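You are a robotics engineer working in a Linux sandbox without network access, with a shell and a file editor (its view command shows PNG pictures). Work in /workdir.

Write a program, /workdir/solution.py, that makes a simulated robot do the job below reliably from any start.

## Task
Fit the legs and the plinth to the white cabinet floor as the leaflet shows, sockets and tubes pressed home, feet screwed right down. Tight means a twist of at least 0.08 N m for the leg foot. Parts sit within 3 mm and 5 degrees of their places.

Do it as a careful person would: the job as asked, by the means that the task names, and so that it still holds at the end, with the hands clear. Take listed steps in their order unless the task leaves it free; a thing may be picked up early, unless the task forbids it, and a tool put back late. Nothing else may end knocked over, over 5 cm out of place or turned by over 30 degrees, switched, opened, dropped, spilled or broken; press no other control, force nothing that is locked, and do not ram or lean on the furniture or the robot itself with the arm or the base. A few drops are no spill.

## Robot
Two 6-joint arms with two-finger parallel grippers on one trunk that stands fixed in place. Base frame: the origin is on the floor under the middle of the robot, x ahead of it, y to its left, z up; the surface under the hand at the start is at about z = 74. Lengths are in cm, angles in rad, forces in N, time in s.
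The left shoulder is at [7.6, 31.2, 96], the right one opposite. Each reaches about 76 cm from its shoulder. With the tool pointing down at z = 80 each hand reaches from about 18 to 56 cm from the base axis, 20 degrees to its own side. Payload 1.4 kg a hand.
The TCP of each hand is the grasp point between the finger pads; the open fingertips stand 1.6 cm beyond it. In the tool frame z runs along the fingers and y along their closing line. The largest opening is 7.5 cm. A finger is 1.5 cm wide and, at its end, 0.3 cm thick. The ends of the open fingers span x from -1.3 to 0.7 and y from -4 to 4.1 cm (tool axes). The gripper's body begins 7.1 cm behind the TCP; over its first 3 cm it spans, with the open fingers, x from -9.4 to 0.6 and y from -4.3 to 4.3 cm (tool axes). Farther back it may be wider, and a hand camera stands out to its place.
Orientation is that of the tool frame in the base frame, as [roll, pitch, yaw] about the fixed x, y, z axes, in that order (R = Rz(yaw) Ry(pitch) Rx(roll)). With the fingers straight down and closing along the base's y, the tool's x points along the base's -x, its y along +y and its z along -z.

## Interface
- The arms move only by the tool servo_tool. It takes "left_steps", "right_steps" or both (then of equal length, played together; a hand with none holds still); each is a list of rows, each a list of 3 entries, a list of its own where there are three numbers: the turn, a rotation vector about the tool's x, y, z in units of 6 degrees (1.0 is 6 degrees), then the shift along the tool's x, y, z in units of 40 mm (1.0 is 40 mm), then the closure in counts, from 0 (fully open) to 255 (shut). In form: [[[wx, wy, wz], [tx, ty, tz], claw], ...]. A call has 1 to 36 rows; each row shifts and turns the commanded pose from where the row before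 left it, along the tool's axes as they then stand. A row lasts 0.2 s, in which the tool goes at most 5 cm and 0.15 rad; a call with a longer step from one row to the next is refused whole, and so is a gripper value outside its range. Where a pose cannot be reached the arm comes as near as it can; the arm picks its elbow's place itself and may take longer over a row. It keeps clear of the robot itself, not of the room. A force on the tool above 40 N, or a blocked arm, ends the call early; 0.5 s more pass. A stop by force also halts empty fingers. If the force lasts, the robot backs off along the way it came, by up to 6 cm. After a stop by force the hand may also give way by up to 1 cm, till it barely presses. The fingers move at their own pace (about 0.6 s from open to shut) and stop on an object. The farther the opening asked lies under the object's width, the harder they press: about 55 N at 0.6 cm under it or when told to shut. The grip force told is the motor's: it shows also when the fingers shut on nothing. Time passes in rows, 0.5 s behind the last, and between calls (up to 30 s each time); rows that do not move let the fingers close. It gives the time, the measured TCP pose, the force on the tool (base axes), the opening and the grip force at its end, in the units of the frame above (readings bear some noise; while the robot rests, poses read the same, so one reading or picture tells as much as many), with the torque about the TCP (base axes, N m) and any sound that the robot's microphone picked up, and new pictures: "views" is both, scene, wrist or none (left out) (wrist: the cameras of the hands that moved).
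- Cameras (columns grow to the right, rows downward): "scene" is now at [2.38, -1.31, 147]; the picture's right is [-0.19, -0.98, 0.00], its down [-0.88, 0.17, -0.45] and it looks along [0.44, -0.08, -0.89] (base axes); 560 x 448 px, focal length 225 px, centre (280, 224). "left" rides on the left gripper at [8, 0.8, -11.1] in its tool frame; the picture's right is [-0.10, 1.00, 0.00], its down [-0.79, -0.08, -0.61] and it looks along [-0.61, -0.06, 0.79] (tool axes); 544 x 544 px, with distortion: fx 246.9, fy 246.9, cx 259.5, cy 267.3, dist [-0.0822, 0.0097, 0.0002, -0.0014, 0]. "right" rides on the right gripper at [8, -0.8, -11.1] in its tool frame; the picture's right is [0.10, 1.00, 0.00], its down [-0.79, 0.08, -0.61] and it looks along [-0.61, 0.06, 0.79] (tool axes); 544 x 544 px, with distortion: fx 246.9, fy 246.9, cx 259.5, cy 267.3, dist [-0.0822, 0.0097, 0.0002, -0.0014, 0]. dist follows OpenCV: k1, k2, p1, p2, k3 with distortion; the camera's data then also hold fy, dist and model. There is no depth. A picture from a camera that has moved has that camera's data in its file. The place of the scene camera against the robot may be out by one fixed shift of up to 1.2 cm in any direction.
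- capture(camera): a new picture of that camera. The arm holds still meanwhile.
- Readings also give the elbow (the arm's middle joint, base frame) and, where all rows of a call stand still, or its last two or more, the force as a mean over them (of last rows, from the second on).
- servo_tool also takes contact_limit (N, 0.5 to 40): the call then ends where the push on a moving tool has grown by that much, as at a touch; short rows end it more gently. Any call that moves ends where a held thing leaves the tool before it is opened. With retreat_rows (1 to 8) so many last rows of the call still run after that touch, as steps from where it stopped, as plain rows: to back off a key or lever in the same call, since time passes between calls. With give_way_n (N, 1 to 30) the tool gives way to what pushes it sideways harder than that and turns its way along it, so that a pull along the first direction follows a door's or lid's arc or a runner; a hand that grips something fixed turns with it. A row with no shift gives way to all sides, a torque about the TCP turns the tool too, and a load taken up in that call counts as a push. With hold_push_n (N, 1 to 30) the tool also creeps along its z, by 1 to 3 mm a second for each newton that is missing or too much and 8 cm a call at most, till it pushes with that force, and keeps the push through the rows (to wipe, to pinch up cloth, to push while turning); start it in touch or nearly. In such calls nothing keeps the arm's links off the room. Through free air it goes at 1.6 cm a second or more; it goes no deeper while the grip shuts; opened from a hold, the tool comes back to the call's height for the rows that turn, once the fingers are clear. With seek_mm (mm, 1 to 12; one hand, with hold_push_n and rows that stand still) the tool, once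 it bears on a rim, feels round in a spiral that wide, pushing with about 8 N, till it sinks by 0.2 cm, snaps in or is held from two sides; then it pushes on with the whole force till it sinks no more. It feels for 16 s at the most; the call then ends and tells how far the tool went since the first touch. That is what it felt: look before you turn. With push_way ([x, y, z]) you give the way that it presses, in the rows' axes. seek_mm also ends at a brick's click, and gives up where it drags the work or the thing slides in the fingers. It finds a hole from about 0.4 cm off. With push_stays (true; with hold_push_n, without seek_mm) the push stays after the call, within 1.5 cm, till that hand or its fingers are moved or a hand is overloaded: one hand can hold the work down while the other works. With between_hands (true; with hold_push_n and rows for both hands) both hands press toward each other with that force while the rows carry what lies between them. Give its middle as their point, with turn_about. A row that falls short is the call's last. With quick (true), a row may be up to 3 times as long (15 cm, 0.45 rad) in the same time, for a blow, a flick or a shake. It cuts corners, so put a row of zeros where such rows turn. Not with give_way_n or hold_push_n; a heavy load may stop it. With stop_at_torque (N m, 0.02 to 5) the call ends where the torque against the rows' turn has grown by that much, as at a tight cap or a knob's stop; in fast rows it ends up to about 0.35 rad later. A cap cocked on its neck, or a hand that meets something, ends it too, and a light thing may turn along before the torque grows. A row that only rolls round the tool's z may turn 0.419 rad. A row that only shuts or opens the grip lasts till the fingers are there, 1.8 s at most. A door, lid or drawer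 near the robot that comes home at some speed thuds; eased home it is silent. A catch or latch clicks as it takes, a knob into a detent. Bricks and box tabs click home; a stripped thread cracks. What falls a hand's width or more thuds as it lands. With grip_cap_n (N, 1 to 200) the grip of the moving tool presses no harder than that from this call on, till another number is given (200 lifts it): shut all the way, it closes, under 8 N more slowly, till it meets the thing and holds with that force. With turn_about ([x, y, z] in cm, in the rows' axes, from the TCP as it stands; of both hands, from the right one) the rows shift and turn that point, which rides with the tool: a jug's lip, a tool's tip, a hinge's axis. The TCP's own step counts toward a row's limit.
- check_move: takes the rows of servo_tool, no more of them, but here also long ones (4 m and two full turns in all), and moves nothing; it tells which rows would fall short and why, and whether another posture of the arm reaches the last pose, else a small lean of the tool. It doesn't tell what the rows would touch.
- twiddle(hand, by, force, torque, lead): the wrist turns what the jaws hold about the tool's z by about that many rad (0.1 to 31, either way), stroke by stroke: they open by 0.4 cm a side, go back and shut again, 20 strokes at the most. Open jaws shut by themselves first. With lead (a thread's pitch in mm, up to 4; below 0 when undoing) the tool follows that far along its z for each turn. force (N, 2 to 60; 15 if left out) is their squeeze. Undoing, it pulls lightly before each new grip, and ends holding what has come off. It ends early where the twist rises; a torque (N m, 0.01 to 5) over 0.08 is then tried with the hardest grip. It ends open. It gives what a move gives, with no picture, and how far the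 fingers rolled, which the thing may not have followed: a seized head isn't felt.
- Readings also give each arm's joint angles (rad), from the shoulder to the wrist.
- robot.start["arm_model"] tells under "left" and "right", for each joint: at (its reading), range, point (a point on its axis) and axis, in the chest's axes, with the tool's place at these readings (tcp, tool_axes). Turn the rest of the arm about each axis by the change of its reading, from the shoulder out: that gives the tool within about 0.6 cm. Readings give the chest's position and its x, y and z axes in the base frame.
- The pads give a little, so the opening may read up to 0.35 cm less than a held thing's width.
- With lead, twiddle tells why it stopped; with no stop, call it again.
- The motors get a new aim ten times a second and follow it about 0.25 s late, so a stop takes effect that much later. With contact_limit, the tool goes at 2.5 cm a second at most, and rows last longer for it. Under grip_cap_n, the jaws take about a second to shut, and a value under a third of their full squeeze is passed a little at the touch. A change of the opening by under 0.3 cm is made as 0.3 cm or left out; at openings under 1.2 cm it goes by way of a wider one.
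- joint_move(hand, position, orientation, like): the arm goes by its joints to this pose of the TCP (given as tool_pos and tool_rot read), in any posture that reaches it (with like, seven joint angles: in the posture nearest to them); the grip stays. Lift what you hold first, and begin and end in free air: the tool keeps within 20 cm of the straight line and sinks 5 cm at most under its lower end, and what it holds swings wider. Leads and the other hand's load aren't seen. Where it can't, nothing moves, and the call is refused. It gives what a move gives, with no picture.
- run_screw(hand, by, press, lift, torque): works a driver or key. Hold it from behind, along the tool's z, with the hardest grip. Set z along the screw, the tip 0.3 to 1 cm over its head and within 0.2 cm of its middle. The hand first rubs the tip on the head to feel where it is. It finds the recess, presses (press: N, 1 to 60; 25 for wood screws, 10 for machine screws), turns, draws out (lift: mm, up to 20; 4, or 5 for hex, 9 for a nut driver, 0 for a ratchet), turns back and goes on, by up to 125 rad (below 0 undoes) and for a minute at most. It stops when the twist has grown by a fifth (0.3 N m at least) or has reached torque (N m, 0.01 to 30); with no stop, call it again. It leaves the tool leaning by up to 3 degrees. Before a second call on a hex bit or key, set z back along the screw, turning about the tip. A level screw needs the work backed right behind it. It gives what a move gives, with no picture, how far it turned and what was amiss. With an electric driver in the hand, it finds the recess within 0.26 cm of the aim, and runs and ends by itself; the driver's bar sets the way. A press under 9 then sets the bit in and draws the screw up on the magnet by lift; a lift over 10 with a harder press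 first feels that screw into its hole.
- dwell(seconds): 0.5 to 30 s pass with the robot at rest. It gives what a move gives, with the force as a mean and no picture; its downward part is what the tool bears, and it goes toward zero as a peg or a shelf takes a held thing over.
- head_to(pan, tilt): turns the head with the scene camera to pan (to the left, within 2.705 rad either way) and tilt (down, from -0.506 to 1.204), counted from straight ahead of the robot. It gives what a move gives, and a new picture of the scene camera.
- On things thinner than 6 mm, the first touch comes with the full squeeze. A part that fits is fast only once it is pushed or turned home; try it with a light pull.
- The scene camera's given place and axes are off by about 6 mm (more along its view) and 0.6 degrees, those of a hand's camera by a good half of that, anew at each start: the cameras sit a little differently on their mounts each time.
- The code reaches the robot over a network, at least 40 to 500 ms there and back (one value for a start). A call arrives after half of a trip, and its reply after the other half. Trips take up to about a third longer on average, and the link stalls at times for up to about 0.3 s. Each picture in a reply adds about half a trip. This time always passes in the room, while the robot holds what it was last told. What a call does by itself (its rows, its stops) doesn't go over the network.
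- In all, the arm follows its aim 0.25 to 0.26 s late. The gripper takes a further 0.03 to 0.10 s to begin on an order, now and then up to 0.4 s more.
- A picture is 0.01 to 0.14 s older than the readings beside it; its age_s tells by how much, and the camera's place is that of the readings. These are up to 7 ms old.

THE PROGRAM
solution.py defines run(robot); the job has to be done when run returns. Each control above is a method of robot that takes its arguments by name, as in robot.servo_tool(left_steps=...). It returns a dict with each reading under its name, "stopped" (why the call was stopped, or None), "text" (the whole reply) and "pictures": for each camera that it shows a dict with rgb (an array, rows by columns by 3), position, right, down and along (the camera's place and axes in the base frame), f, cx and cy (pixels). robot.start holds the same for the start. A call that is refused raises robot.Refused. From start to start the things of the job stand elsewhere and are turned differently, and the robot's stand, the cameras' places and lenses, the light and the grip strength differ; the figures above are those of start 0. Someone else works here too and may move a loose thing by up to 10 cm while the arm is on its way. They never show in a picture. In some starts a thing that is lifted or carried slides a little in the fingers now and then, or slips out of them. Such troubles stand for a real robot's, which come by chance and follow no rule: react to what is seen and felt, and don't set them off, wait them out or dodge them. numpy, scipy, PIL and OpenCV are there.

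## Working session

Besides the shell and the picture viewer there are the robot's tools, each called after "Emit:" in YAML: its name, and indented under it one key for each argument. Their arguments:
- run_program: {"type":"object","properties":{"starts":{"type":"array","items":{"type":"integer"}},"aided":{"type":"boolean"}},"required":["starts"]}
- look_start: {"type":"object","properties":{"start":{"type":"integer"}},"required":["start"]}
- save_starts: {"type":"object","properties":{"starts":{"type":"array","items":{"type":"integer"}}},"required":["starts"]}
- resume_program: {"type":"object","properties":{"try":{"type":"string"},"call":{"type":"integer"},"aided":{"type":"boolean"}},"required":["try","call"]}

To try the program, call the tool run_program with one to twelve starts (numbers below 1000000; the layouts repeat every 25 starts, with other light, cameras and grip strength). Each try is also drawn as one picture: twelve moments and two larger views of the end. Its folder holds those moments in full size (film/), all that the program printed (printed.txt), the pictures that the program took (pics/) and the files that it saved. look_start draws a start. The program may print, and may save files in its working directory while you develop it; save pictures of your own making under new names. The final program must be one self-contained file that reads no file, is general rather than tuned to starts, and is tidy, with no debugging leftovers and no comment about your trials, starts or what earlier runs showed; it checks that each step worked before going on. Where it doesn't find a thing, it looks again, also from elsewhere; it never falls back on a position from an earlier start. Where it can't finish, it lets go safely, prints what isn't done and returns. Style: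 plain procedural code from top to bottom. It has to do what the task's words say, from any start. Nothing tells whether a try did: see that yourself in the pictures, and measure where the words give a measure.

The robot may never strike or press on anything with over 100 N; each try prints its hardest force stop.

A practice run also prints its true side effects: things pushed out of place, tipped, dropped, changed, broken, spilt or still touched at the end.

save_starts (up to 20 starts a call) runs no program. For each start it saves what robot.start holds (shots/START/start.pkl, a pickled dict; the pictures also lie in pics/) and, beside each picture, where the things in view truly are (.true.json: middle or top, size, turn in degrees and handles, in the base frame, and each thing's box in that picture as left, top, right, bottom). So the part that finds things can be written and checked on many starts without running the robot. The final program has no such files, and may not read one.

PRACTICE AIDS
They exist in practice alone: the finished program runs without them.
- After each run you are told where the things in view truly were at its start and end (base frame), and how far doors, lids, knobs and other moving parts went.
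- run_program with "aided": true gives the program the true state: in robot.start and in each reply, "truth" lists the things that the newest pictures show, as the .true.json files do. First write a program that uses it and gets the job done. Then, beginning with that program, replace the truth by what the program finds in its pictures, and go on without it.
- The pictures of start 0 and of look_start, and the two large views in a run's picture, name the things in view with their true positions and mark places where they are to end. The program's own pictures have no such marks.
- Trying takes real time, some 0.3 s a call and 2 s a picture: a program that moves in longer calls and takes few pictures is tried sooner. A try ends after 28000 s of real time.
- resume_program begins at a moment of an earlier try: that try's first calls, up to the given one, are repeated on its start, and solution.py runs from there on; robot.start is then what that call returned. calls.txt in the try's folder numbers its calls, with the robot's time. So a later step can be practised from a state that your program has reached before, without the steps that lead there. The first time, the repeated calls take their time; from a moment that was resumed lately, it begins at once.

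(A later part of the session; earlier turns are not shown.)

```bash
cd /workdir && cat src/k_job.py src/z_run.py
```

```text
# ---------------------------------------------------------------- the steps of the job

FIRM_PRESS = [6, 14, 20, 25, 29, 32]


def seats(kind, leg):
    return shift(LEGS[leg] + kind.home * Z) @ turn(Z, np.arange(kind.symmetry) * 2 * np.pi / kind.symmetry)


def feel_in(arm, goal, depth, force):
    """Set the load on its seat again and again, till a push sinks it by this depth."""
    kind, misses, strays = arm.load.kind, [], [np.zeros(3)]
    rim = shift(kind.entry * Z) @ goal
    for attempt in range(1, 25):
        aim = best_aim(misses) - np.mean(strays[-3:], 0)
        land(arm, shift(aim) @ rim @ inv(arm.grip), 0.25)
        miss = step_to(rim, load_pose(arm))[:3] * [1, 1, 0]
        strays.append(np.clip(miss - aim, -0.6, 0.6))
        push(arm, [force / 2, force, force], spot(arm.grip), shift(miss - 1.5 * depth * Z) @ rim @ inv(arm.grip))
        print('    land', (best_aim(misses)[:2] * 10).round(1), (miss[:2] * 10).round(1), mmdeg(step_to(rim, load_pose(arm))), versus(kind, rim) * DEV.pics, job.heard)  #D
        misses.append(step_to(rim, load_pose(arm))[:3])
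        if misses[-1][2] < -depth:
            return
        push(arm, [force / 3, 0], spot(arm.grip))
        if attempt % 4 == 0:
            follow(arm, upward_path(arm, 1.5), picture=True)
            look_in_hand(arm)
    raise Setback(f"the {kind.name} does not go onto its seat")


def press(arm, pose, point, forces):
    """Press a point of the tool down toward a pose, harder and harder, till a part snaps in."""
    force = forces[0] / 2
    for harder in forces:
        miss = step_to(pose, tool_pose(arm))
        if "snap" in job.heard or miss[2] < -0.6 or norm(miss[:2]) > 1.0:
            break
        try:
            push(arm, [(force + harder) / 2, harder, harder], point, shift(miss[:3] * [1, 1, 0]) @ pose)
        except Setback:
            print('    stopped')  #D
            return
        print(f'    {harder}N', mmdeg(step_to(pose, tool_pose(arm))), job.heard, arm.reply[arm.name + '_force'][2], arm.opening)  #D
        force = harder
    push(arm, [force / 2, 1, 0], point)


def press_in_grip(arm, goal, forces):
    press(arm, goal @ inv(arm.grip), spot(arm.grip), forces)
    return "snap" in job.heard


def set_socket(arm, goal):
    feel_in(arm, goal, 0.2, 14)
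    return press_in_grip(arm, goal, [21])


def set_tube(arm, goal):
    feel_in(arm, goal, 0.5, 4)
    return press_in_grip(arm, goal, [10, 16, 20, 24])


def set_clip(arm, goal):
    feel_in(arm, goal, 0.5, 3)
    follow(arm, straight_path(arm, shift(-0.2 * Z) @ goal @ inv(arm.grip), 10), press=2)
    press_in_grip(arm, goal, [7])
    return True


def set_foot(arm, goal):
    feel_in(arm, goal, 0.55, 3)
    push(arm, [1, 0], spot(arm.grip))
    return False


def inspect(thing, leg, views):
    """See that a part sits on its seat, and how deep; else it counts as lost."""
    kind = thing.kind
    seat = max(seats(kind, leg), key=lambda seat: seat[:3, 0] @ thing.pose[:3, 0])
    fits = [fit(view, kind, shift(height * Z) @ seat, spread([0.07, 0.07, 0.3], [1.5, 1.5, 4]), [thing])
            for view in views for height in np.arange(0, kind.entry, 0.6)]
    pose, share = max(fits, key=lambda entry: entry[1], default=(seat, 0))
    print(f'  SET {kind.name} {leg} fast {thing.fast} v{DEV.n - 1} {share:.2f}', mmdeg(step_to(seat, pose)), versus(kind, seat))  #D
    if share < 0.45:
        job.things.remove(thing)
        return False
    thing.fast = thing.fast and pose[2, 3] < kind.home + (0.6 if "snap" in job.heard else 0.3)
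    thing.pose = seat if thing.fast else pose
    thing.seat = leg if thing.fast or not upside_down(thing, views) else None
    return thing.seat == leg


def set_part(kind, leg, skill):
    """Bring a loose part onto its seat, let go of it and see that it sits there."""
    arm, goal = bring(kind, seats(kind, leg))
    thing, job.heard = arm.load, ""
    thing.fast = skill(arm, goal)
    let_go(arm, HOVER + 4 * (kind is CLIP))
    if not inspect(thing, leg, [hand_view(arm)]):
        raise Setback(f"the {kind.name} does not sit on its seat")
    return thing


def press_home(thing):
    """Press a socket by its plate, or a tube or a clip by its rim, with both fingertips till it is home."""
    kind = thing.kind
    height, opening, forces = {SOCKET: (1.25, 4.7, FIRM_PRESS), TUBE: (TUBE.height, 2.55, FIRM_PRESS),
                               CLIP: (1.6, 3.5, [4, 7, 10])}[kind]
    around, slant = (a.ravel() * DEG for a in np.meshgrid(np.arange(0, 360, 10), np.arange(-50, 51, 5)))
    tips = np.c_[np.clip(-5 * slant, -0.6, 0.5), 0 * slant, 0 * slant + 1.55]
    poses = shift(spot(thing.pose, height * Z)) @ turn(Z, around) @ turn(Y, slant) @ DOWN @ shift(-tips)
    drawbacks = 4 * slant ** 2 + 20 * (kind is CLIP) * np.sin(around) ** 4
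    costs = np.array([with_crowding(strain(arm, poses, HOVER) + drawbacks + parked(arm), arm, poses, opening,
                                    all_but(thing)) for arm in job.arms])
    if np.isinf(costs.min()):
        raise Setback("the fingertips don't reach")
    a, best = np.unravel_index(costs.argmin(), costs.shape)
    arm, rise, job.heard = job.arms[a], HOVER + 4 * (kind is CLIP), ""
    travel(arm, shift(rise * Z) @ poses[best], rest=0)
    set_fingers(arm, opening, picture=kind is TUBE)
    if kind is TUBE and upside_down(thing, [hand_view(arm)]):
        thing.seat = None
        raise Setback("the leg tube is upside down")
    print(f'  tips slant {slant[best] / DEG:.0f} mouth {thing.mouth:.1f}')  #D
    aim = poses[best]
    for _ in range(5):
        land(arm, shift(0.3 * Z) @ aim)
        aside = spot(inv(poses[best]) @ tool_pose(arm))[1]
        if abs(aside) < 0.12:
            break
        aim = aim @ shift(-0.6 * aside * Y)
    press(arm, shift((kind.home - thing.pose[2, 3]) * Z) @ poses[best], tips[best], forces)
    follow(arm, upward_path(arm, rise), picture=True)
    thing.presses += 1
    thing.fast = "snap" in job.heard or kind is CLIP or thing.presses > 2
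    if inspect(thing, thing.seat, [hand_view(arm)]) and thing.pose[2, 3] > kind.home + kind.entry - 0.2:
        thing.seat = None
    if not thing.fast or thing not in job.things:
        raise Setback(f"the {kind.name} has not gone home")


def plan_stroke(foot):
    """The arm, its grasp and the angles of the longest easy stroke that turns a foot clockwise."""
    angles = np.arange(36) * -10 * DEG
    best = Record(merit=0)
    for arm, slant in product(job.arms, np.arange(-40, 51, 5) * DEG):
        grasp = shift(2.8 * Z) @ turn(Y, -slant) @ DOWN @ shift([0.3, 0, -0.4])
        poses = shift(spot(foot.pose)) @ turn(Z, angles) @ grasp
        costs = strain(arm, shift((FOOT.home - foot.pose[2, 3]) * Z) @ poses, 4.0)
        costs = with_crowding(costs, arm, poses, 7.0, all_but(foot))
        for first, count in product(range(36), range(4, 21)):
            span = np.take(costs, range(first, first + count), mode="wrap")
            merit = (count - 1) / (count + 6) / (1 + 0.1 * span.max() + 0.1 * span.mean() + 0.05 * parked(arm))
            if merit > best.merit:
                best = Record(merit=merit, arm=arm, grasp=grasp, angles=angles[first] + angles[[0, count - 1]])
    if not best.merit:
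        raise Setback("no hand can turn the foot")
    return best.arm, best.grasp, best.angles


def stroke_path(arm, place, grasp, first, last, lead=0.0):
    """Postures that take a grasp round a foot from one angle to another, rising by lead in each turn."""
    speeds = np.minimum(*[np.arange(1, abs(first - last) / 0.13 + 4)[::way] for way in (1, -1)]).clip(0, 3)
    turned = (last - first) * np.r_[0, np.cumsum(speeds) / speeds.sum()]
    path = posture(arm, shift(np.outer(turned / (2 * np.pi) * lead, Z)) @ place @ turn(Z, first + turned) @ grasp, -0.1)
    if np.isnan(path).any():
        raise Setback("a pose is out of reach")
    return path


def screw_down(foot):
    """Turn a foot stroke by stroke, till it is right down and has withstood two more strokes.

    The fingers squeeze lightly: they slip at about 0.3 N m, well before they could lever the leg out.
    """
    arm, grasp, (first, last) = plan_stroke(foot)
    print(f'  stroke {arm.name} slant {lean(grasp @ DOWN) / DEG:.0f} span {(first - last) / DEG:.0f}')  #D
    arm.claw = closure(6.5)
    place = shift(LEGS[foot.seat] + foot.pose[2, 3] * Z)
    start, withstood, free_twists = min(first, last + angle_left(foot)), 0, []
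    travel(arm, shift(2.7 * Z) @ place @ turn(Z, start) @ grasp)
    land(arm, place @ turn(Z, start) @ grasp, height=2.5)
    job.squeeze = 10
    for _ in range(int(8 * 2 * np.pi / (first - last))):
        set_fingers(arm, 0, 4)
        a = step_to(place @ turn(Z, start) @ grasp, tool_pose(arm)), arm.opening, arm.reply[arm.name + '_grip_force']  #D
        try:
            follow(arm, stroke_path(arm, place, grasp, start, last, PITCH), rest=1, press=3)
            twist = arm.reply[arm.name + "_moment"][2]
        except Setback:
            twist = np.inf
        b = step_to(place @ turn(Z, last) @ grasp, tool_pose(arm)), arm.opening, twist, round((start - last) / DEG)  #D
        set_fingers(arm, 6.5, 2)
        take_up_command(arm)
        start = min(first, last + angle_left(foot, start - last))
        follow(arm, stroke_path(arm, place, grasp, last, start), picture=True)
        pose, share = fit(hand_view(arm), FOOT, place, spread([0.05, 0.05, 0.3], [1, 1, 0]), [foot])
        print(f'    v{DEV.n - 1} shut', mmdeg(a[0])[:-15], *a[1:], 'end', mmdeg(b[0]), *b[1:], f'z {pose[2, 3]:.2f} {share:.2f}', versus(FOOT, pose))  #D
        if share < 0.35:
            job.things.remove(foot)
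            raise Setback("the leg foot is not in its tube")
        foot.pose = place = shift(LEGS[foot.seat] + pose[2, 3] * Z)
        if pose[2, 3] > FOOT.home + 0.18:
            free_twists.append(twist)
        elif twist > np.median(free_twists[-5:] or 0.1) + 0.1:
            withstood += 1
        if withstood == 2:
            job.squeeze, foot.fast = 200, True
            follow(arm, upward_path(arm, HOVER), rest=0)
            return
    raise Setback("the leg foot does not get tight")


def angle_left(foot, turned=0.0):
    """How far a foot has yet to be turned, with a good bit to spare."""
    return max((foot.pose[2, 3] - FOOT.home) / PITCH * 2 * np.pi - turned, 0) + 50 * DEG


# ---------------------------------------------------------------- the job

def seated(kind, leg):
    return next((thing for thing in job.things if thing.kind is kind and thing.seat == leg), None)


def fitted(kind, leg):
    return bool(seated(kind, leg)) and seated(kind, leg).fast


def fit_part(kind, leg):
    if kind is PLINTH:
        return fit_plinth()
    skill, finish = {SOCKET: (set_socket, press_home), TUBE: (set_tube, press_home),
                     CLIP: (set_clip, press_home), FOOT: (set_foot, screw_down)}[kind]
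    thing = seated(kind, leg) or set_part(kind, leg, skill)
    if not thing.fast:
        finish(thing)


def sunk(arm):
    """Whether the load has already gone into a seat."""
    kind, place = arm.load.kind, spot(load_pose(arm))
    return norm((LEGS - place)[:, :2], axis=1).min() < 0.6 and place[2] < kind.home + kind.entry - 0.3


def free_hands():
    """Let go safely of whatever the hands hold, and draw them up."""
    job.squeeze = 200
    for arm in job.arms:
        arm.thrust = 0
        if arm.opening < 0.12:
            arm.load = None
        if arm.load and sunk(arm):
            let_go(arm, HOVER + 4)
        elif arm.load:
            set_aside(arm)
        elif job.bench and not parked(arm):
            set_fingers(arm, arm.opening + 1.0, 3)
            follow(arm, upward_path(arm, max(14 - tool_pose(arm)[2, 3], 0)), rest=0)


def recover(kind, leg, thorough):
    """After a setback: free the hands and find out anew where things are."""
    busy = [arm for arm in job.arms if not parked(arm)]
    place = spot(tool_pose(busy[0])) if busy else LEGS[leg]
    for arm in busy:
        arm.shunned.append(arm.motor)
    free_hands()
    if kind is PLINTH:
        if missing(PLINTH) or thorough:
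            job.things = [thing for thing in job.things if thing.kind is not PLINTH]
            views = [scene_view()]
            look_at(place * [1, 1, 0] + plane_grid(*[np.arange(-12, 13, 6)] * 2, 3).reshape(-1, 3), Z, 32, views, 3)
            pose = find_plinth(views)
            job.things += [] if pose is None else [make_thing(PLINTH, pose)]
        return
    views = []
    if not seated(kind, leg) and norm((place - LEGS[leg])[:2]) < 6:
        job.things = [thing for thing in job.things if thing.seat is not None or norm((middle(thing) - LEGS[leg])[:2]) > 3]
        look_at(LEGS[[leg]] + (kind.home + kind.height) * Z, Z, 14, views, 2)
        job.things.append(make_thing(kind, seats(kind, leg)[0]))
        inspect(job.things[-1], leg, views)
    if not seated(kind, leg):
        if missing(kind):
            survey(views, place, 14)
        if missing(kind) or thorough:
            survey(views + [scene_view()])


def persist(kind, leg):
    """Fit one part, with a fresh look and a fresh plan after each setback."""
    for arm in job.arms:
        arm.shunned = []
    for attempt in range(10):
        try:
            if attempt:
                recover(kind, leg, thorough=attempt % 3 == 0)
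            fit_part(kind, leg)
        except Setback as why:
            print(f"Setback with {kind.name} {leg + 1}: {why}")
        if fitted(kind, leg):
            return True
    return False


def work():
    steps = [(kind, leg) for kind in SMALL_PARTS + [PLINTH] for leg in range(kind.count)]
    while steps and (fitted(*steps[0]) or persist(*steps[0])):
        steps.pop(0)
    for _ in range(3):
        try:
            if steps:
                free_hands()
            for arm in job.arms:
                park(arm)
        except Setback as why:
            print(f"Setback in clearing the hands: {why}")
    print("Not done: " + ", ".join(f"{kind.name} {leg + 1}" for kind, leg in steps) if steps else "All parts are fitted.")


def run(robot):
    robot = Spy(robot)  #D
    vars(job).update(robot=robot, things=[], bench=[], whites={}, heard="", squeeze=200, dice=np.random.default_rng(0))
    job.arms = [make_arm("left", 1), make_arm("right", -1)]
    for _ in range(3):
        try:
            first_look()
        except Setback as why:
            print(f"Setback in looking round: {why}")
        else:
            return work()
    print("Not done: no part is fitted.")
```

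```bash
cd /workdir && cat src/j_hand.py src/h_plan.py
```

```text
# ---------------------------------------------------------------- handling parts

def load_pose(arm):
    return tool_pose(arm) @ arm.grip


def holds(arm):
    return abs(arm.opening + 0.08 - arm.width) < min(0.4, arm.width / 2)


def take(plan):
    """Pick a part up as planned; False if a close look calls for a new plan."""
    arm, thing, before = plan.arm, plan.thing, plan.thing.pose
    print(f'take {thing.kind.name} {middle(thing).round()} {arm.name} slant {lean(plan.pick @ DOWN) / DEG:.0f} moves {plan.moves} cost {plan.cost:.0f}')  #D
    arm.claw = closure(plan.opening)
    travel(arm, shift(HOVER * Z) @ plan.pick, picture=True)
    if not close_look(arm, thing):
        return False
    change = step_to(before, thing.pose)[3:]
    if thing.kind.symmetry > 4:
        change -= before[:3, 2] * (before[:3, 2] @ change)
    pick = shift(middle(thing)) @ turn(change) @ shift(-spot(before, thing.kind.middle)) @ plan.pick
    if np.isinf(strain(arm, pick, HOVER)):
        return False
    land(arm, pick, height=HOVER)
    set_fingers(arm, 0, 4)
    print(f'  shut {arm.opening}', mmdeg(step_to(pick, tool_pose(arm))))  #D
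    job.things.remove(thing)
    arm.width, arm.grip = plan.width, shift(spot(inv(tool_pose(arm)) @ pick) * [1, 0, 1]) @ plan.grip
    if not holds(arm):
        set_fingers(arm, plan.opening, 3)
        raise Setback(f"the fingers missed the {thing.kind.name}")
    arm.load = thing
    follow(arm, upward_path(arm, HOVER), rest=0)
    return True


def let_go(arm, rise=HOVER):
    """Open the fingers and draw the hand up, ready for a picture."""
    thing = arm.load
    thing.pose, arm.load = load_pose(arm), None
    job.things.append(thing)
    set_fingers(arm, arm.width + 1.3, 3)
    follow(arm, upward_path(arm, rise), picture=True)


def hold_over(arm, place, rise):
    """Carry the load to this height over a place, and see how it sits in the fingers."""
    travel(arm, shift(rise * Z) @ place @ inv(arm.grip), picture=True)
    if not holds(arm):
        raise Setback(f"the {arm.load.kind.name} slipped in the fingers")
    look_in_hand(arm)


def put_down(arm, place):
    thing = arm.load
    land(arm, place @ inv(arm.grip), 0.2)
    let_go(arm)
    thing.pose = place


def set_aside(arm):
    """Put the load down wherever that is easiest."""
    follow(arm, upward_path(arm, 2), rest=0)
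    places = PLINTH_STANDS if arm.load.kind is PLINTH else way_stations(arm.load)
    poses, arm.width = places @ inv(arm.grip), arm.opening + 0.08
    place = places[with_crowding(strain(arm, poses, HOVER), arm, poses, arm.width + 1.3, all_but(arm.load)).argmin()]
    hold_over(arm, place, HOVER)
    put_down(arm, place)


def drag_nearer(plan):
    """Move a far part with the shut fingertips, and find it again."""
    arm, thing, before = plan.arm, plan.thing, middle(plan.thing)
    print(f'drag {thing.kind.name} {before.round()} by {(spot(plan.poses[-1]) - spot(plan.poses[0]))[:2].round()} turn {step_to(np.eye(4), plan.motion)[5] / DEG:.0f} slant {lean(plan.poses[0] @ DOWN) / DEG:.0f} cost {plan.cost:.0f}')  #D
    arm.claw = closure(3)
    travel(arm, shift(HOVER * Z) @ plan.poses[0], picture=True)
    if close_look(arm, thing):
        poses, arm.claw = shift(middle(thing) - before) @ plan.poses, closure(0)
        land(arm, poses[0], height=HOVER)
        print('    landed', mmdeg(step_to(poses[0], tool_pose(arm))), arm.motor)  #D
        path = posture(arm, np.concatenate([nudged(a, np.outer([1 / 3, 2 / 3, 1], step_to(a, b)))
                                            for a, b in zip(poses, poses[1:])]), -0.1)
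        follow(arm, path[~np.isnan(path[:, 0])], rest=1)
        thing.pose = plan.motion @ thing.pose
        follow(arm, upward_path(arm, HOVER), rest=0)
        print('    dragged', versus(thing.kind, thing.pose))  #D
        survey([], (before + 2 * middle(thing)) / 3, 11)


def bring(kind, goals):
    """Bring one of the loose parts of a kind over one of the goals; gives the arm and that goal."""
    candidates = [thing for thing in loose(kind) if norm((middle(thing) - spot(goals[0]))[:2]) < 6] or loose(kind)
    for _ in range(10):
        plans = [plan_carry(thing, goals) for thing in candidates]
        drags = [plan_drag(thing) for thing in candidates] if all(plan.cost > TOUCH_COST for plan in plans) else []
        plan = min(plans + drags, key=lambda plan: plan.cost, default=Record(cost=np.inf))
        if np.isinf(plan.cost):
            raise Setback(f"there is no {kind.name} that can be taken")
        candidates = [plan.thing]
        if plan in drags:
            drag_nearer(plan)
            candidates = loose(kind)
        elif take(plan):
            hold_over(plan.arm, plan.place, kind.entry + 2 if plan.moves == 1 else HOVER)
            if plan.moves == 1:
                print(f'  hover slant {lean(tool_pose(plan.arm) @ DOWN) / DEG:.0f} v{DEV.n - 1} q', plan.arm.motor)  #D
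                return plan.arm, plan.place
            put_down(plan.arm, plan.place)
    raise Setback(f"the {kind.name} can't be brought to its place")


def push(arm, forces, point, pose=None, picture=False):
    """Press down at a point of the tool, with one force a row, on the way to a pose."""
    q = arm.q if pose is None else posture(arm, pose, -0.05)
    q = np.where(np.isnan(q), arm.q, q)
    commands = []
    for force in forces:
        arm.effort = effort_for(arm, q, force, point)
        commands.append(motor_command(arm, q, np.clip((q - arm.q) / 0.005, -1, 1), arm.effort))
    picture = picture or DEV.pics  #D
    send(arm, commands, picture)


def best_aim(misses):
    """The shift from its reckoned place at which a hole most likely is, after these misses."""
    grid = plane_grid(*[np.linspace(-0.5, 0.5, 41)] * 2, 0).reshape(-1, 3)
    chance = (1 + (norm(grid, axis=1) / 0.13) ** 2) ** -2.5
    for miss in misses:
        chance *= 1 - 0.85 * np.exp(-(norm((grid - miss)[:, :2], axis=1) / 0.09) ** 2)
    return grid[chance.argmax()]


# ---------------------------------------------------------------- keeping clear

FINGER_BALLS = np.array([[x, r, z, r] for z, r, back, count in [
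    (1.45, 0.15, -0.7, 3), (0.7, 0.22, -1.35, 3), (-0.2, 0.3, -2.1, 4), (-1.3, 0.45, -2.9, 4),
    (-2.6, 0.7, -3.8, 4), (-4.2, 1.0, -5.4, 4), (-5.8, 1.3, -8.2, 5)] for x in np.linspace(back, 0.6 - r, count)])
BODY_BALLS = np.array([[x, y, -7.6, 2.0] for x in np.linspace(-8, -0.8, 4) for y in np.linspace(-3.3, 3.3, 4)]
                      + [[-4.4, 0, z, 3.7] for z in (-11, -14, -17)]
                      + [[8.5, 0.8, -11.8, 2.6], [8.5, -0.8, -11.8, 2.6], [5, 0, -13, 2], [2, 0, -13, 2]])
ARM_BALLS = [(3, [7.4, 0, 4]), (3, [7.4, 0, 7]), (3, [0, 0, 0]), (3, [2, 0, 5]), (2, [17, 0, 6]), (2, [9, 0, 6])]


def gaps_to(things, points, radii):
    """The least distance of each set of balls from each thing, counted up to 4 cm."""
    gaps = np.full((len(things), len(points)), 4.0)
    radii = np.broadcast_to(radii, points.shape[:-1])
    columns = np.moveaxis(points, -1, 0)
    low, high = (np.ascontiguousarray(columns + side * (radii + 4), np.float32) for side in (-1, 1))
    for gap, thing in zip(gaps, things):
        half = abs(thing.pose[:3, :3]) @ (thing.kind.high - thing.kind.middle)
        least, most = np.float32([middle(thing) - half, middle(thing) + half])[..., None, None]
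        near = np.nonzero(np.all((low < most) & (high > least), 0))
        if len(near[0]):
            np.minimum.at(gap, near[0], distance(thing.kind.shape, apply(inv(thing.pose), points[near])) - radii[near])
    return gaps


def all_but(thing):
    return [other for other in job.things if other is not thing] + job.bench


def arm_balls(arm, q, opening, loaded):
    """Middles and radii of balls that stand for the arm in each of these postures."""
    frames = shoulder_pose(arm) @ joint_frames(q)
    balls = np.vstack([FINGER_BALLS, FINGER_BALLS * [1, -1, 1, 1], BODY_BALLS])
    if loaded:
        points = arm.load.kind.edges[::5, :3]
        balls = np.vstack([balls, np.c_[apply(arm.grip, points), np.full(len(points), 0.1)]])
    sliding = np.outer(np.sign(balls[:, 1]) * (np.arange(len(balls)) < 2 * len(FINGER_BALLS)), Y)
    hand = apply(frames[:, 6], balls[:, :3] + np.multiply.outer(opening / 2, sliding))
    links = [spot(frames[:, joint], point)[:, None] for joint, point in ARM_BALLS]
    return np.concatenate([hand] + links, 1), np.r_[balls[:, 3], np.full(len(links), 3.7)]


def arm_gaps(arm, q, opening, things, loaded=False):
    return gaps_to(things, *arm_balls(arm, q, opening, loaded))


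def raised(arm, q, height, back):
    """The posture with the tool lifted to a height and drawn back toward the shoulder, or the nearest such."""
    T = tool_pose(arm, q)
    inward = unit((spot(arm.shoulder) - spot(T)) * [1, 1, 0])
    changes = sorted(product(range(-6, 12, 2), range(0, 50, 7)), key=lambda change: abs(change[0]) + change[1] / 6)
    steps = [np.r_[inward * (back + more) + Z * max(height - T[2, 3], 0), np.cross(Z, inward) * slant * DEG]
             for more, slant in changes]
    postures = np.vstack([posture(arm, nudged(T, np.array(steps))), q])
    return postures[postures[:, 2] >= min(q[2], STRETCHED)][0] if height else q


def detours(arm, goal):
    """Runs of postures to pass on the way to a goal: the plain ones first, then random ones."""
    for height, back in [(0, 0), (10, 0), (14, 0), (18, 0), (22, 0), (14, 6), (22, 8), (28, 4)]:
        yield [raised(arm, q, height, back) for q in (arm.q, goal)]
    for _ in range(80):
        first, last = (raised(arm, q, *job.dice.uniform([6, -8], [28, 12])) for q in (arm.q, goal))
        between = first + (last - first) * job.dice.uniform(size=6)
        yield [first, raised(arm, between, *job.dice.uniform([14, -15], [32, 10])), last]


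def route(arm, goal):
    """Postures, row by row, that take the arm and its load to the goal clear of everything."""
    best = (-0.9, None)
    opening = max(arm.opening, 7.5 * (1 - arm.claw / 255))
    for count, detour in enumerate(detours(arm, goal)):
        stops = [arm.q] + detour + [goal]
        path = np.vstack([arm.q] + [swing_path(a, b) for a, b in zip(stops, stops[1:]) if abs(a - b).max() > 1e-3])
        gaps = arm_gaps(arm, path, opening, job.things + job.bench, bool(arm.load))
        places = spot(tool_pose(arm, path))
        wanted = np.minimum(*(gaps[:, [end]] + 0.2 * norm(places - places[end], axis=1) for end in (0, -1)))
        spare = np.min(gaps - np.minimum(wanted - 0.2, 2.0))
        best = max(best, (spare, path), key=lambda entry: entry[0])
        if best[0] >= (0 if count < 7 else -0.5):
            break
    route_note(arm, goal, detour, best, opening)  #D
    if best[1] is None:
        raise Setback("there is no clear way for the arm")
    return np.vstack([best[1][1:], goal])


def rest_posture(arm):
    return np.array([1.15 * arm.side, 0.2, -0.2, 1.3, 0, 0])


def parked(arm):
    return abs(arm.q - rest_posture(arm)).max() < 0.15


def park(arm):
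    if not parked(arm):
        follow(arm, route(arm, rest_posture(arm)), rest=0)


def travel(arm, goal, **options):
    """Take the tool to a pose, with the other arm out of the way."""
    q = posture(arm, goal, 0.01)
    if np.isnan(q).any():
        raise Setback("a pose is out of reach")
    for other in job.arms:
        if other is not arm:
            park(other)
    take_up_command(arm)
    follow(arm, route(arm, q), **options)


# ---------------------------------------------------------------- choosing grasps

HOVER = 4.0
MOVE_COST = 4.0
TOUCH_COST = 60.0


def joint_strain(arm, T):
    """How near tool poses bring the joints to their ends; infinite where out of reach.

    Postures in which the present step has already gone wrong count as strained, too.
    """
    q = posture(arm, T) - arm.errors[:6]
    cost = 0.7 * np.sum(np.maximum(1 - np.minimum(q - LOWEST, HIGHEST - q) / 0.3, 0) ** 2, -1)
    cost += np.maximum(1 + (STRETCHED - q[..., 2]) / 0.25, 0) ** 2
    cost += sum(1.5 * np.exp(-np.sum((q - failed) ** 2, -1) / 0.2) for failed in arm.shunned)
    return np.nan_to_num(cost, nan=np.inf)


def strain(arm, T, rise):
    """How awkward tool poses are that are come to from above."""
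    return ((lean(T @ DOWN) / (45 * DEG)) ** 2 + (T[..., 2, 1] / 0.2) ** 2
            + joint_strain(arm, T) + joint_strain(arm, shift(rise * Z) @ T))


def crowding(arm, T, opening, things):
    """How near the open hand comes to things at and above these poses; infinite where it runs into one."""
    gaps = np.minimum(*(arm_gaps(arm, posture(arm, shift(lift * Z) @ T, -0.1), opening, things) for lift in (0, HOVER)))
    least = gaps.min(0)
    cost = 3 * np.sum(np.maximum(1 - gaps / 1.3, 0) ** 2, 0) + TOUCH_COST * (least < 0.08) * (1.1 - least)
    return np.where(least > -0.4, cost, np.inf)


def with_crowding(costs, arm, T, opening, things):
    """The costs of tool poses, with their crowding added."""
    costs, open_to = costs.copy(), np.isfinite(costs)
    if open_to.any():
        costs[open_to] += crowding(arm, T[open_to], np.broadcast_to(opening, costs.shape)[open_to], things)
    return costs


def reach_costs(kind, places, rise):
    """The strain of every grasp at every place, by place, arm and grasp."""
    costs = np.full((len(places), 2, len(kind.grasps.poses)), np.inf, np.float32)
    upward = np.einsum("pa,gab->pgb", places[:, 2, :3], kind.grasps.poses[:, :3, :3], optimize=True)
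    p, g = np.nonzero((upward[..., 2] < -0.45) & (abs(upward[..., 1]) < 0.3))
    for a, arm in enumerate(job.arms):
        costs[p, a, g] = strain(arm, places[p] @ kind.grasps.poses[g], rise)
    return costs


def way_stations(thing):
    """Poses in which a part may be put down on the way, to be taken anew."""
    others = [other for other in job.things if other is not thing]
    spots = np.array([[x, 0, FLOOR_TOP] for x in (-8, -1.5, 5)])
    spots = list(spots[gaps_to(others, spots[:, None] + Z, 4.0).min(0, initial=4) > 1.5])
    grid = plane_grid(np.arange(-14, 20, 2), np.arange(-56, 57, 2), 0).reshape(-1, 3)
    room = gaps_to(others + job.bench[1:], grid[:, None] + Z, 4.5).min(0)
    for arm in job.arms:
        merit = np.where(room > 0.5, room - 0.2 * norm(grid - spot(arm.shoulder, [38, 0, -22]), axis=1), -np.inf)
        for _ in range(2):
            if merit.max() > -np.inf:
                spots.append(grid[merit.argmax()])
                merit[norm(grid - spots[-1], axis=1) < 8] = -np.inf
    rests = [pose for lie in thing.kind.lies[:thing.kind.rests] for pose in resting(thing.kind, lie, 30)]
    return np.array([shift(place) @ rest for place in spots for rest in rests]).reshape(-1, 4, 4)


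def plan_carry(thing, goals):
    """The first move of the easiest way to bring a part to one of its goals.

    A tube that lies on its side may be taken askew: the closing fingers swing it round.
    The crowding at a place is first guessed, and worked out only once the way leads there.
    """
    kind, grasps, guess = thing.kind, thing.kind.grasps, 4.0
    upright = abs(thing.pose[2, 2]) > 0.95
    skews = [0, -20, 20, -40, 40] if kind is TUBE else [0]
    twists = np.array(range(0, 360, max(360 // kind.symmetry, 30)) if upright else skews) * DEG
    starts = thing.pose @ turn(Z, twists) if upright else spun(kind, thing.pose, twists / DEG)
    askew = abs(twists) * (not upright)
    stations = way_stations(thing)
    places = np.concatenate([starts, goals, stations])
    role = np.repeat(["start", "goal", "station"], [len(starts), len(goals), len(stations)])
    costs = guess + np.concatenate([
        reach_costs(kind, starts, HOVER), np.where(grasps.fitting, 2 * reach_costs(kind, goals, kind.entry + 2), np.inf),
        reach_costs(kind, stations, HOVER)])
    costs[:len(starts)] += (askew / (8 * DEG))[:, None, None]
    checked = np.zeros(len(places), bool)
    while True:
        to_go = np.where(role == "goal", 0, np.inf)
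        for _ in range(4):
            onward = costs + np.float32(np.where(role == "start", np.inf, to_go))[:, None, None]
            total = costs + np.float32(onward.min(0) + MOVE_COST + grasps.drawbacks)
            to_go = np.where(role == "goal", 0, total.min((1, 2)))
        way, moves = [to_go[:len(starts)].argmin()], []
        if np.isinf(to_go[way[0]]):
            return Record(thing=thing, cost=np.inf)
        while role[way[-1]] != "goal":
            moves.append(np.unravel_index(total[way[-1]].argmin(), total.shape[1:]))
            way.append(onward[(slice(None),) + moves[-1]].argmin())
        if checked[way].all():
            break
        for p in (p for p in way if not checked[p]):
            checked[p] = True
            costs[p] -= guess
            stages = [(grasps.widths + 1, make_thing(kind, places[p]))] + [(7.5, thing)] * int(p < len(starts) and askew[p] > 0)
            for opening, itself in stages:
                costs[p] = [with_crowding(row, arm, places[p] @ grasps.poses, opening, all_but(thing) + [itself])
                            for arm, row in zip(job.arms, costs[p])]
    arm, grasp, width = job.arms[moves[0][0]], grasps.poses[moves[0][1]], grasps.widths[moves[0][1]]
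    pick = places[way[0]] @ grasp
    openings = np.full(5, 7.5) if askew[way[0]] else width + np.linspace(2.2, 1, 5)
    opening = openings[crowding(arm, np.array([pick] * 5), openings, all_but(thing) + [thing]).argmin()]
    return Record(thing=thing, cost=to_go[way[0]], moves=len(moves), arm=arm, pick=pick, grip=inv(grasp),
                  width=width, opening=opening, place=places[way[1]])


def hardship(thing, motion):
    """How hard a part would be to take after this motion."""
    moved, grasps = make_thing(thing.kind, motion @ thing.pose), thing.kind.grasps
    costs = [with_crowding(row, arm, moved.pose @ grasps.poses, grasps.widths + 1.5, all_but(thing) + [moved])
             for arm, row in zip(job.arms, reach_costs(thing.kind, moved.pose[None], HOVER)[0])]
    edges = apply(moved.pose, thing.kind.edges[:, :3])
    out = min(norm((edges - spot(arm.shoulder))[:, :2], axis=1).min() for arm in job.arms)
    return min(np.min(costs), 20) + 0.2 * max(out - 58, 0) ** 2


def tube_drags(tube, inward):
    """A lying tube is drawn along by a push on its crest, or swung round by its near end."""
    axis = tube.pose[:3, 2] * np.sign(tube.pose[:3, 2] @ inward)
    angle = np.arcsin(np.cross(axis, inward)[2])
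    behind, pivot = np.sign(angle) * np.cross(axis, Z), shift(middle(tube) - 2 * axis)
    for share in (1, 0.6):
        yield Record(tips=middle(tube) + np.outer([2, 3], axis) + 0.1 * behind + 0.8 * Z, drawbacks=[5, 6], on_top=True,
                     motions=shift(np.outer(np.linspace(0, 7 * share, 7), axis)))
        swings = pivot @ turn(Z, np.linspace(0, share * angle, 7)) @ inv(pivot)
        yield Record(tips=middle(tube) + np.outer([2.5, 3.4], axis) + 2.9 * behind, drawbacks=[0, 3], on_top=False,
                     motions=swings)


def hooking_drags(thing, inward):
    """Other parts are hooked by a rim or a side."""
    bottom = apply(thing.pose, thing.kind.edges[:, :3])[:, 2].min()
    behind, aside, height = (a.ravel() for a in np.meshgrid(np.arange(-4, 6, 0.5), np.arange(-3, 3.1, 1.5), [0.6, 1.2, 1.8]))
    for length, swerve in product([10, 7, 4], range(-100, 101, 25)):
        way = spot(turn(Z, swerve * DEG), inward)
        tips = middle(thing) * [1, 1, 0] + np.c_[-behind, aside, height + bottom] @ [way, np.cross(Z, way), Z]
        ahead = distance(thing.kind.shape, apply(inv(thing.pose), tips[:, None] + np.outer(np.arange(0, 2.6, 0.1), way)))
        biting = (ahead[:, 0] > 0.6) & (ahead.min(1) < -0.1)
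        yield Record(tips=tips[biting], drawbacks=(aside ** 2 + 2 * height ** 2)[biting], on_top=False,
                     motions=shift(np.outer(np.linspace(0, length, 7), way)))


def plan_drag(thing):
    """The easiest stroke of the shut fingertips that moves a far part to where it can be taken."""
    arm = min(job.arms, key=lambda arm: norm(middle(thing) - spot(arm.shoulder)))
    inward = (spot(arm.shoulder) - middle(thing)) * [1, 1, 0]
    edges, others = apply(thing.pose, thing.kind.edges[::3, :3]) + 0.5 * Z, all_but(thing)
    slant, roll = (a.ravel() for a in np.meshgrid(np.arange(20, 81, 5), [0, -45, 45, -75, 75, -100, 100]))
    best, now = Record(thing=thing, cost=np.inf), hardship(thing, np.eye(4))
    drags = tube_drags if thing.kind is TUBE and abs(thing.pose[2, 2]) < 0.5 else hooking_drags
    for drag in drags(thing, unit(inward)) if norm(inward) > 56 else ():
        drawback = 30 + hardship(thing, drag.motions[-2]) - now
        if drawback > min(best.cost, 25) or gaps_to(others, apply(drag.motions[1:], edges), 0).min() < 0.2:
            continue
        moves = apply(drag.motions, drag.tips) - drag.tips
        hands = aimed(arm, drag.tips[:, None], slant, 0, roll) @ shift(-1.6 * Z)
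        poses = (shift(moves)[:, :, None] @ hands).reshape(len(moves), -1, 4, 4)
        costs = drawback + np.add.outer(drag.drawbacks, (slant / 45) ** 2 + (roll / 60) ** 2).ravel()
        for k, weight in [(0, 0.5), (3, 0.05), (6, 0.05)]:
            costs += weight * (joint_strain(arm, poses[k]) + joint_strain(arm, shift(HOVER * Z) @ poses[k]))
            costs = with_crowding(costs, arm, poses[k], 0, others + [thing] * (k == 0 and not drag.on_top))
        if costs.min(initial=np.inf) < best.cost:
            best = Record(thing=thing, cost=costs.min(), arm=arm, poses=poses[:, costs.argmin()], motion=drag.motions[-2])
    return best
```

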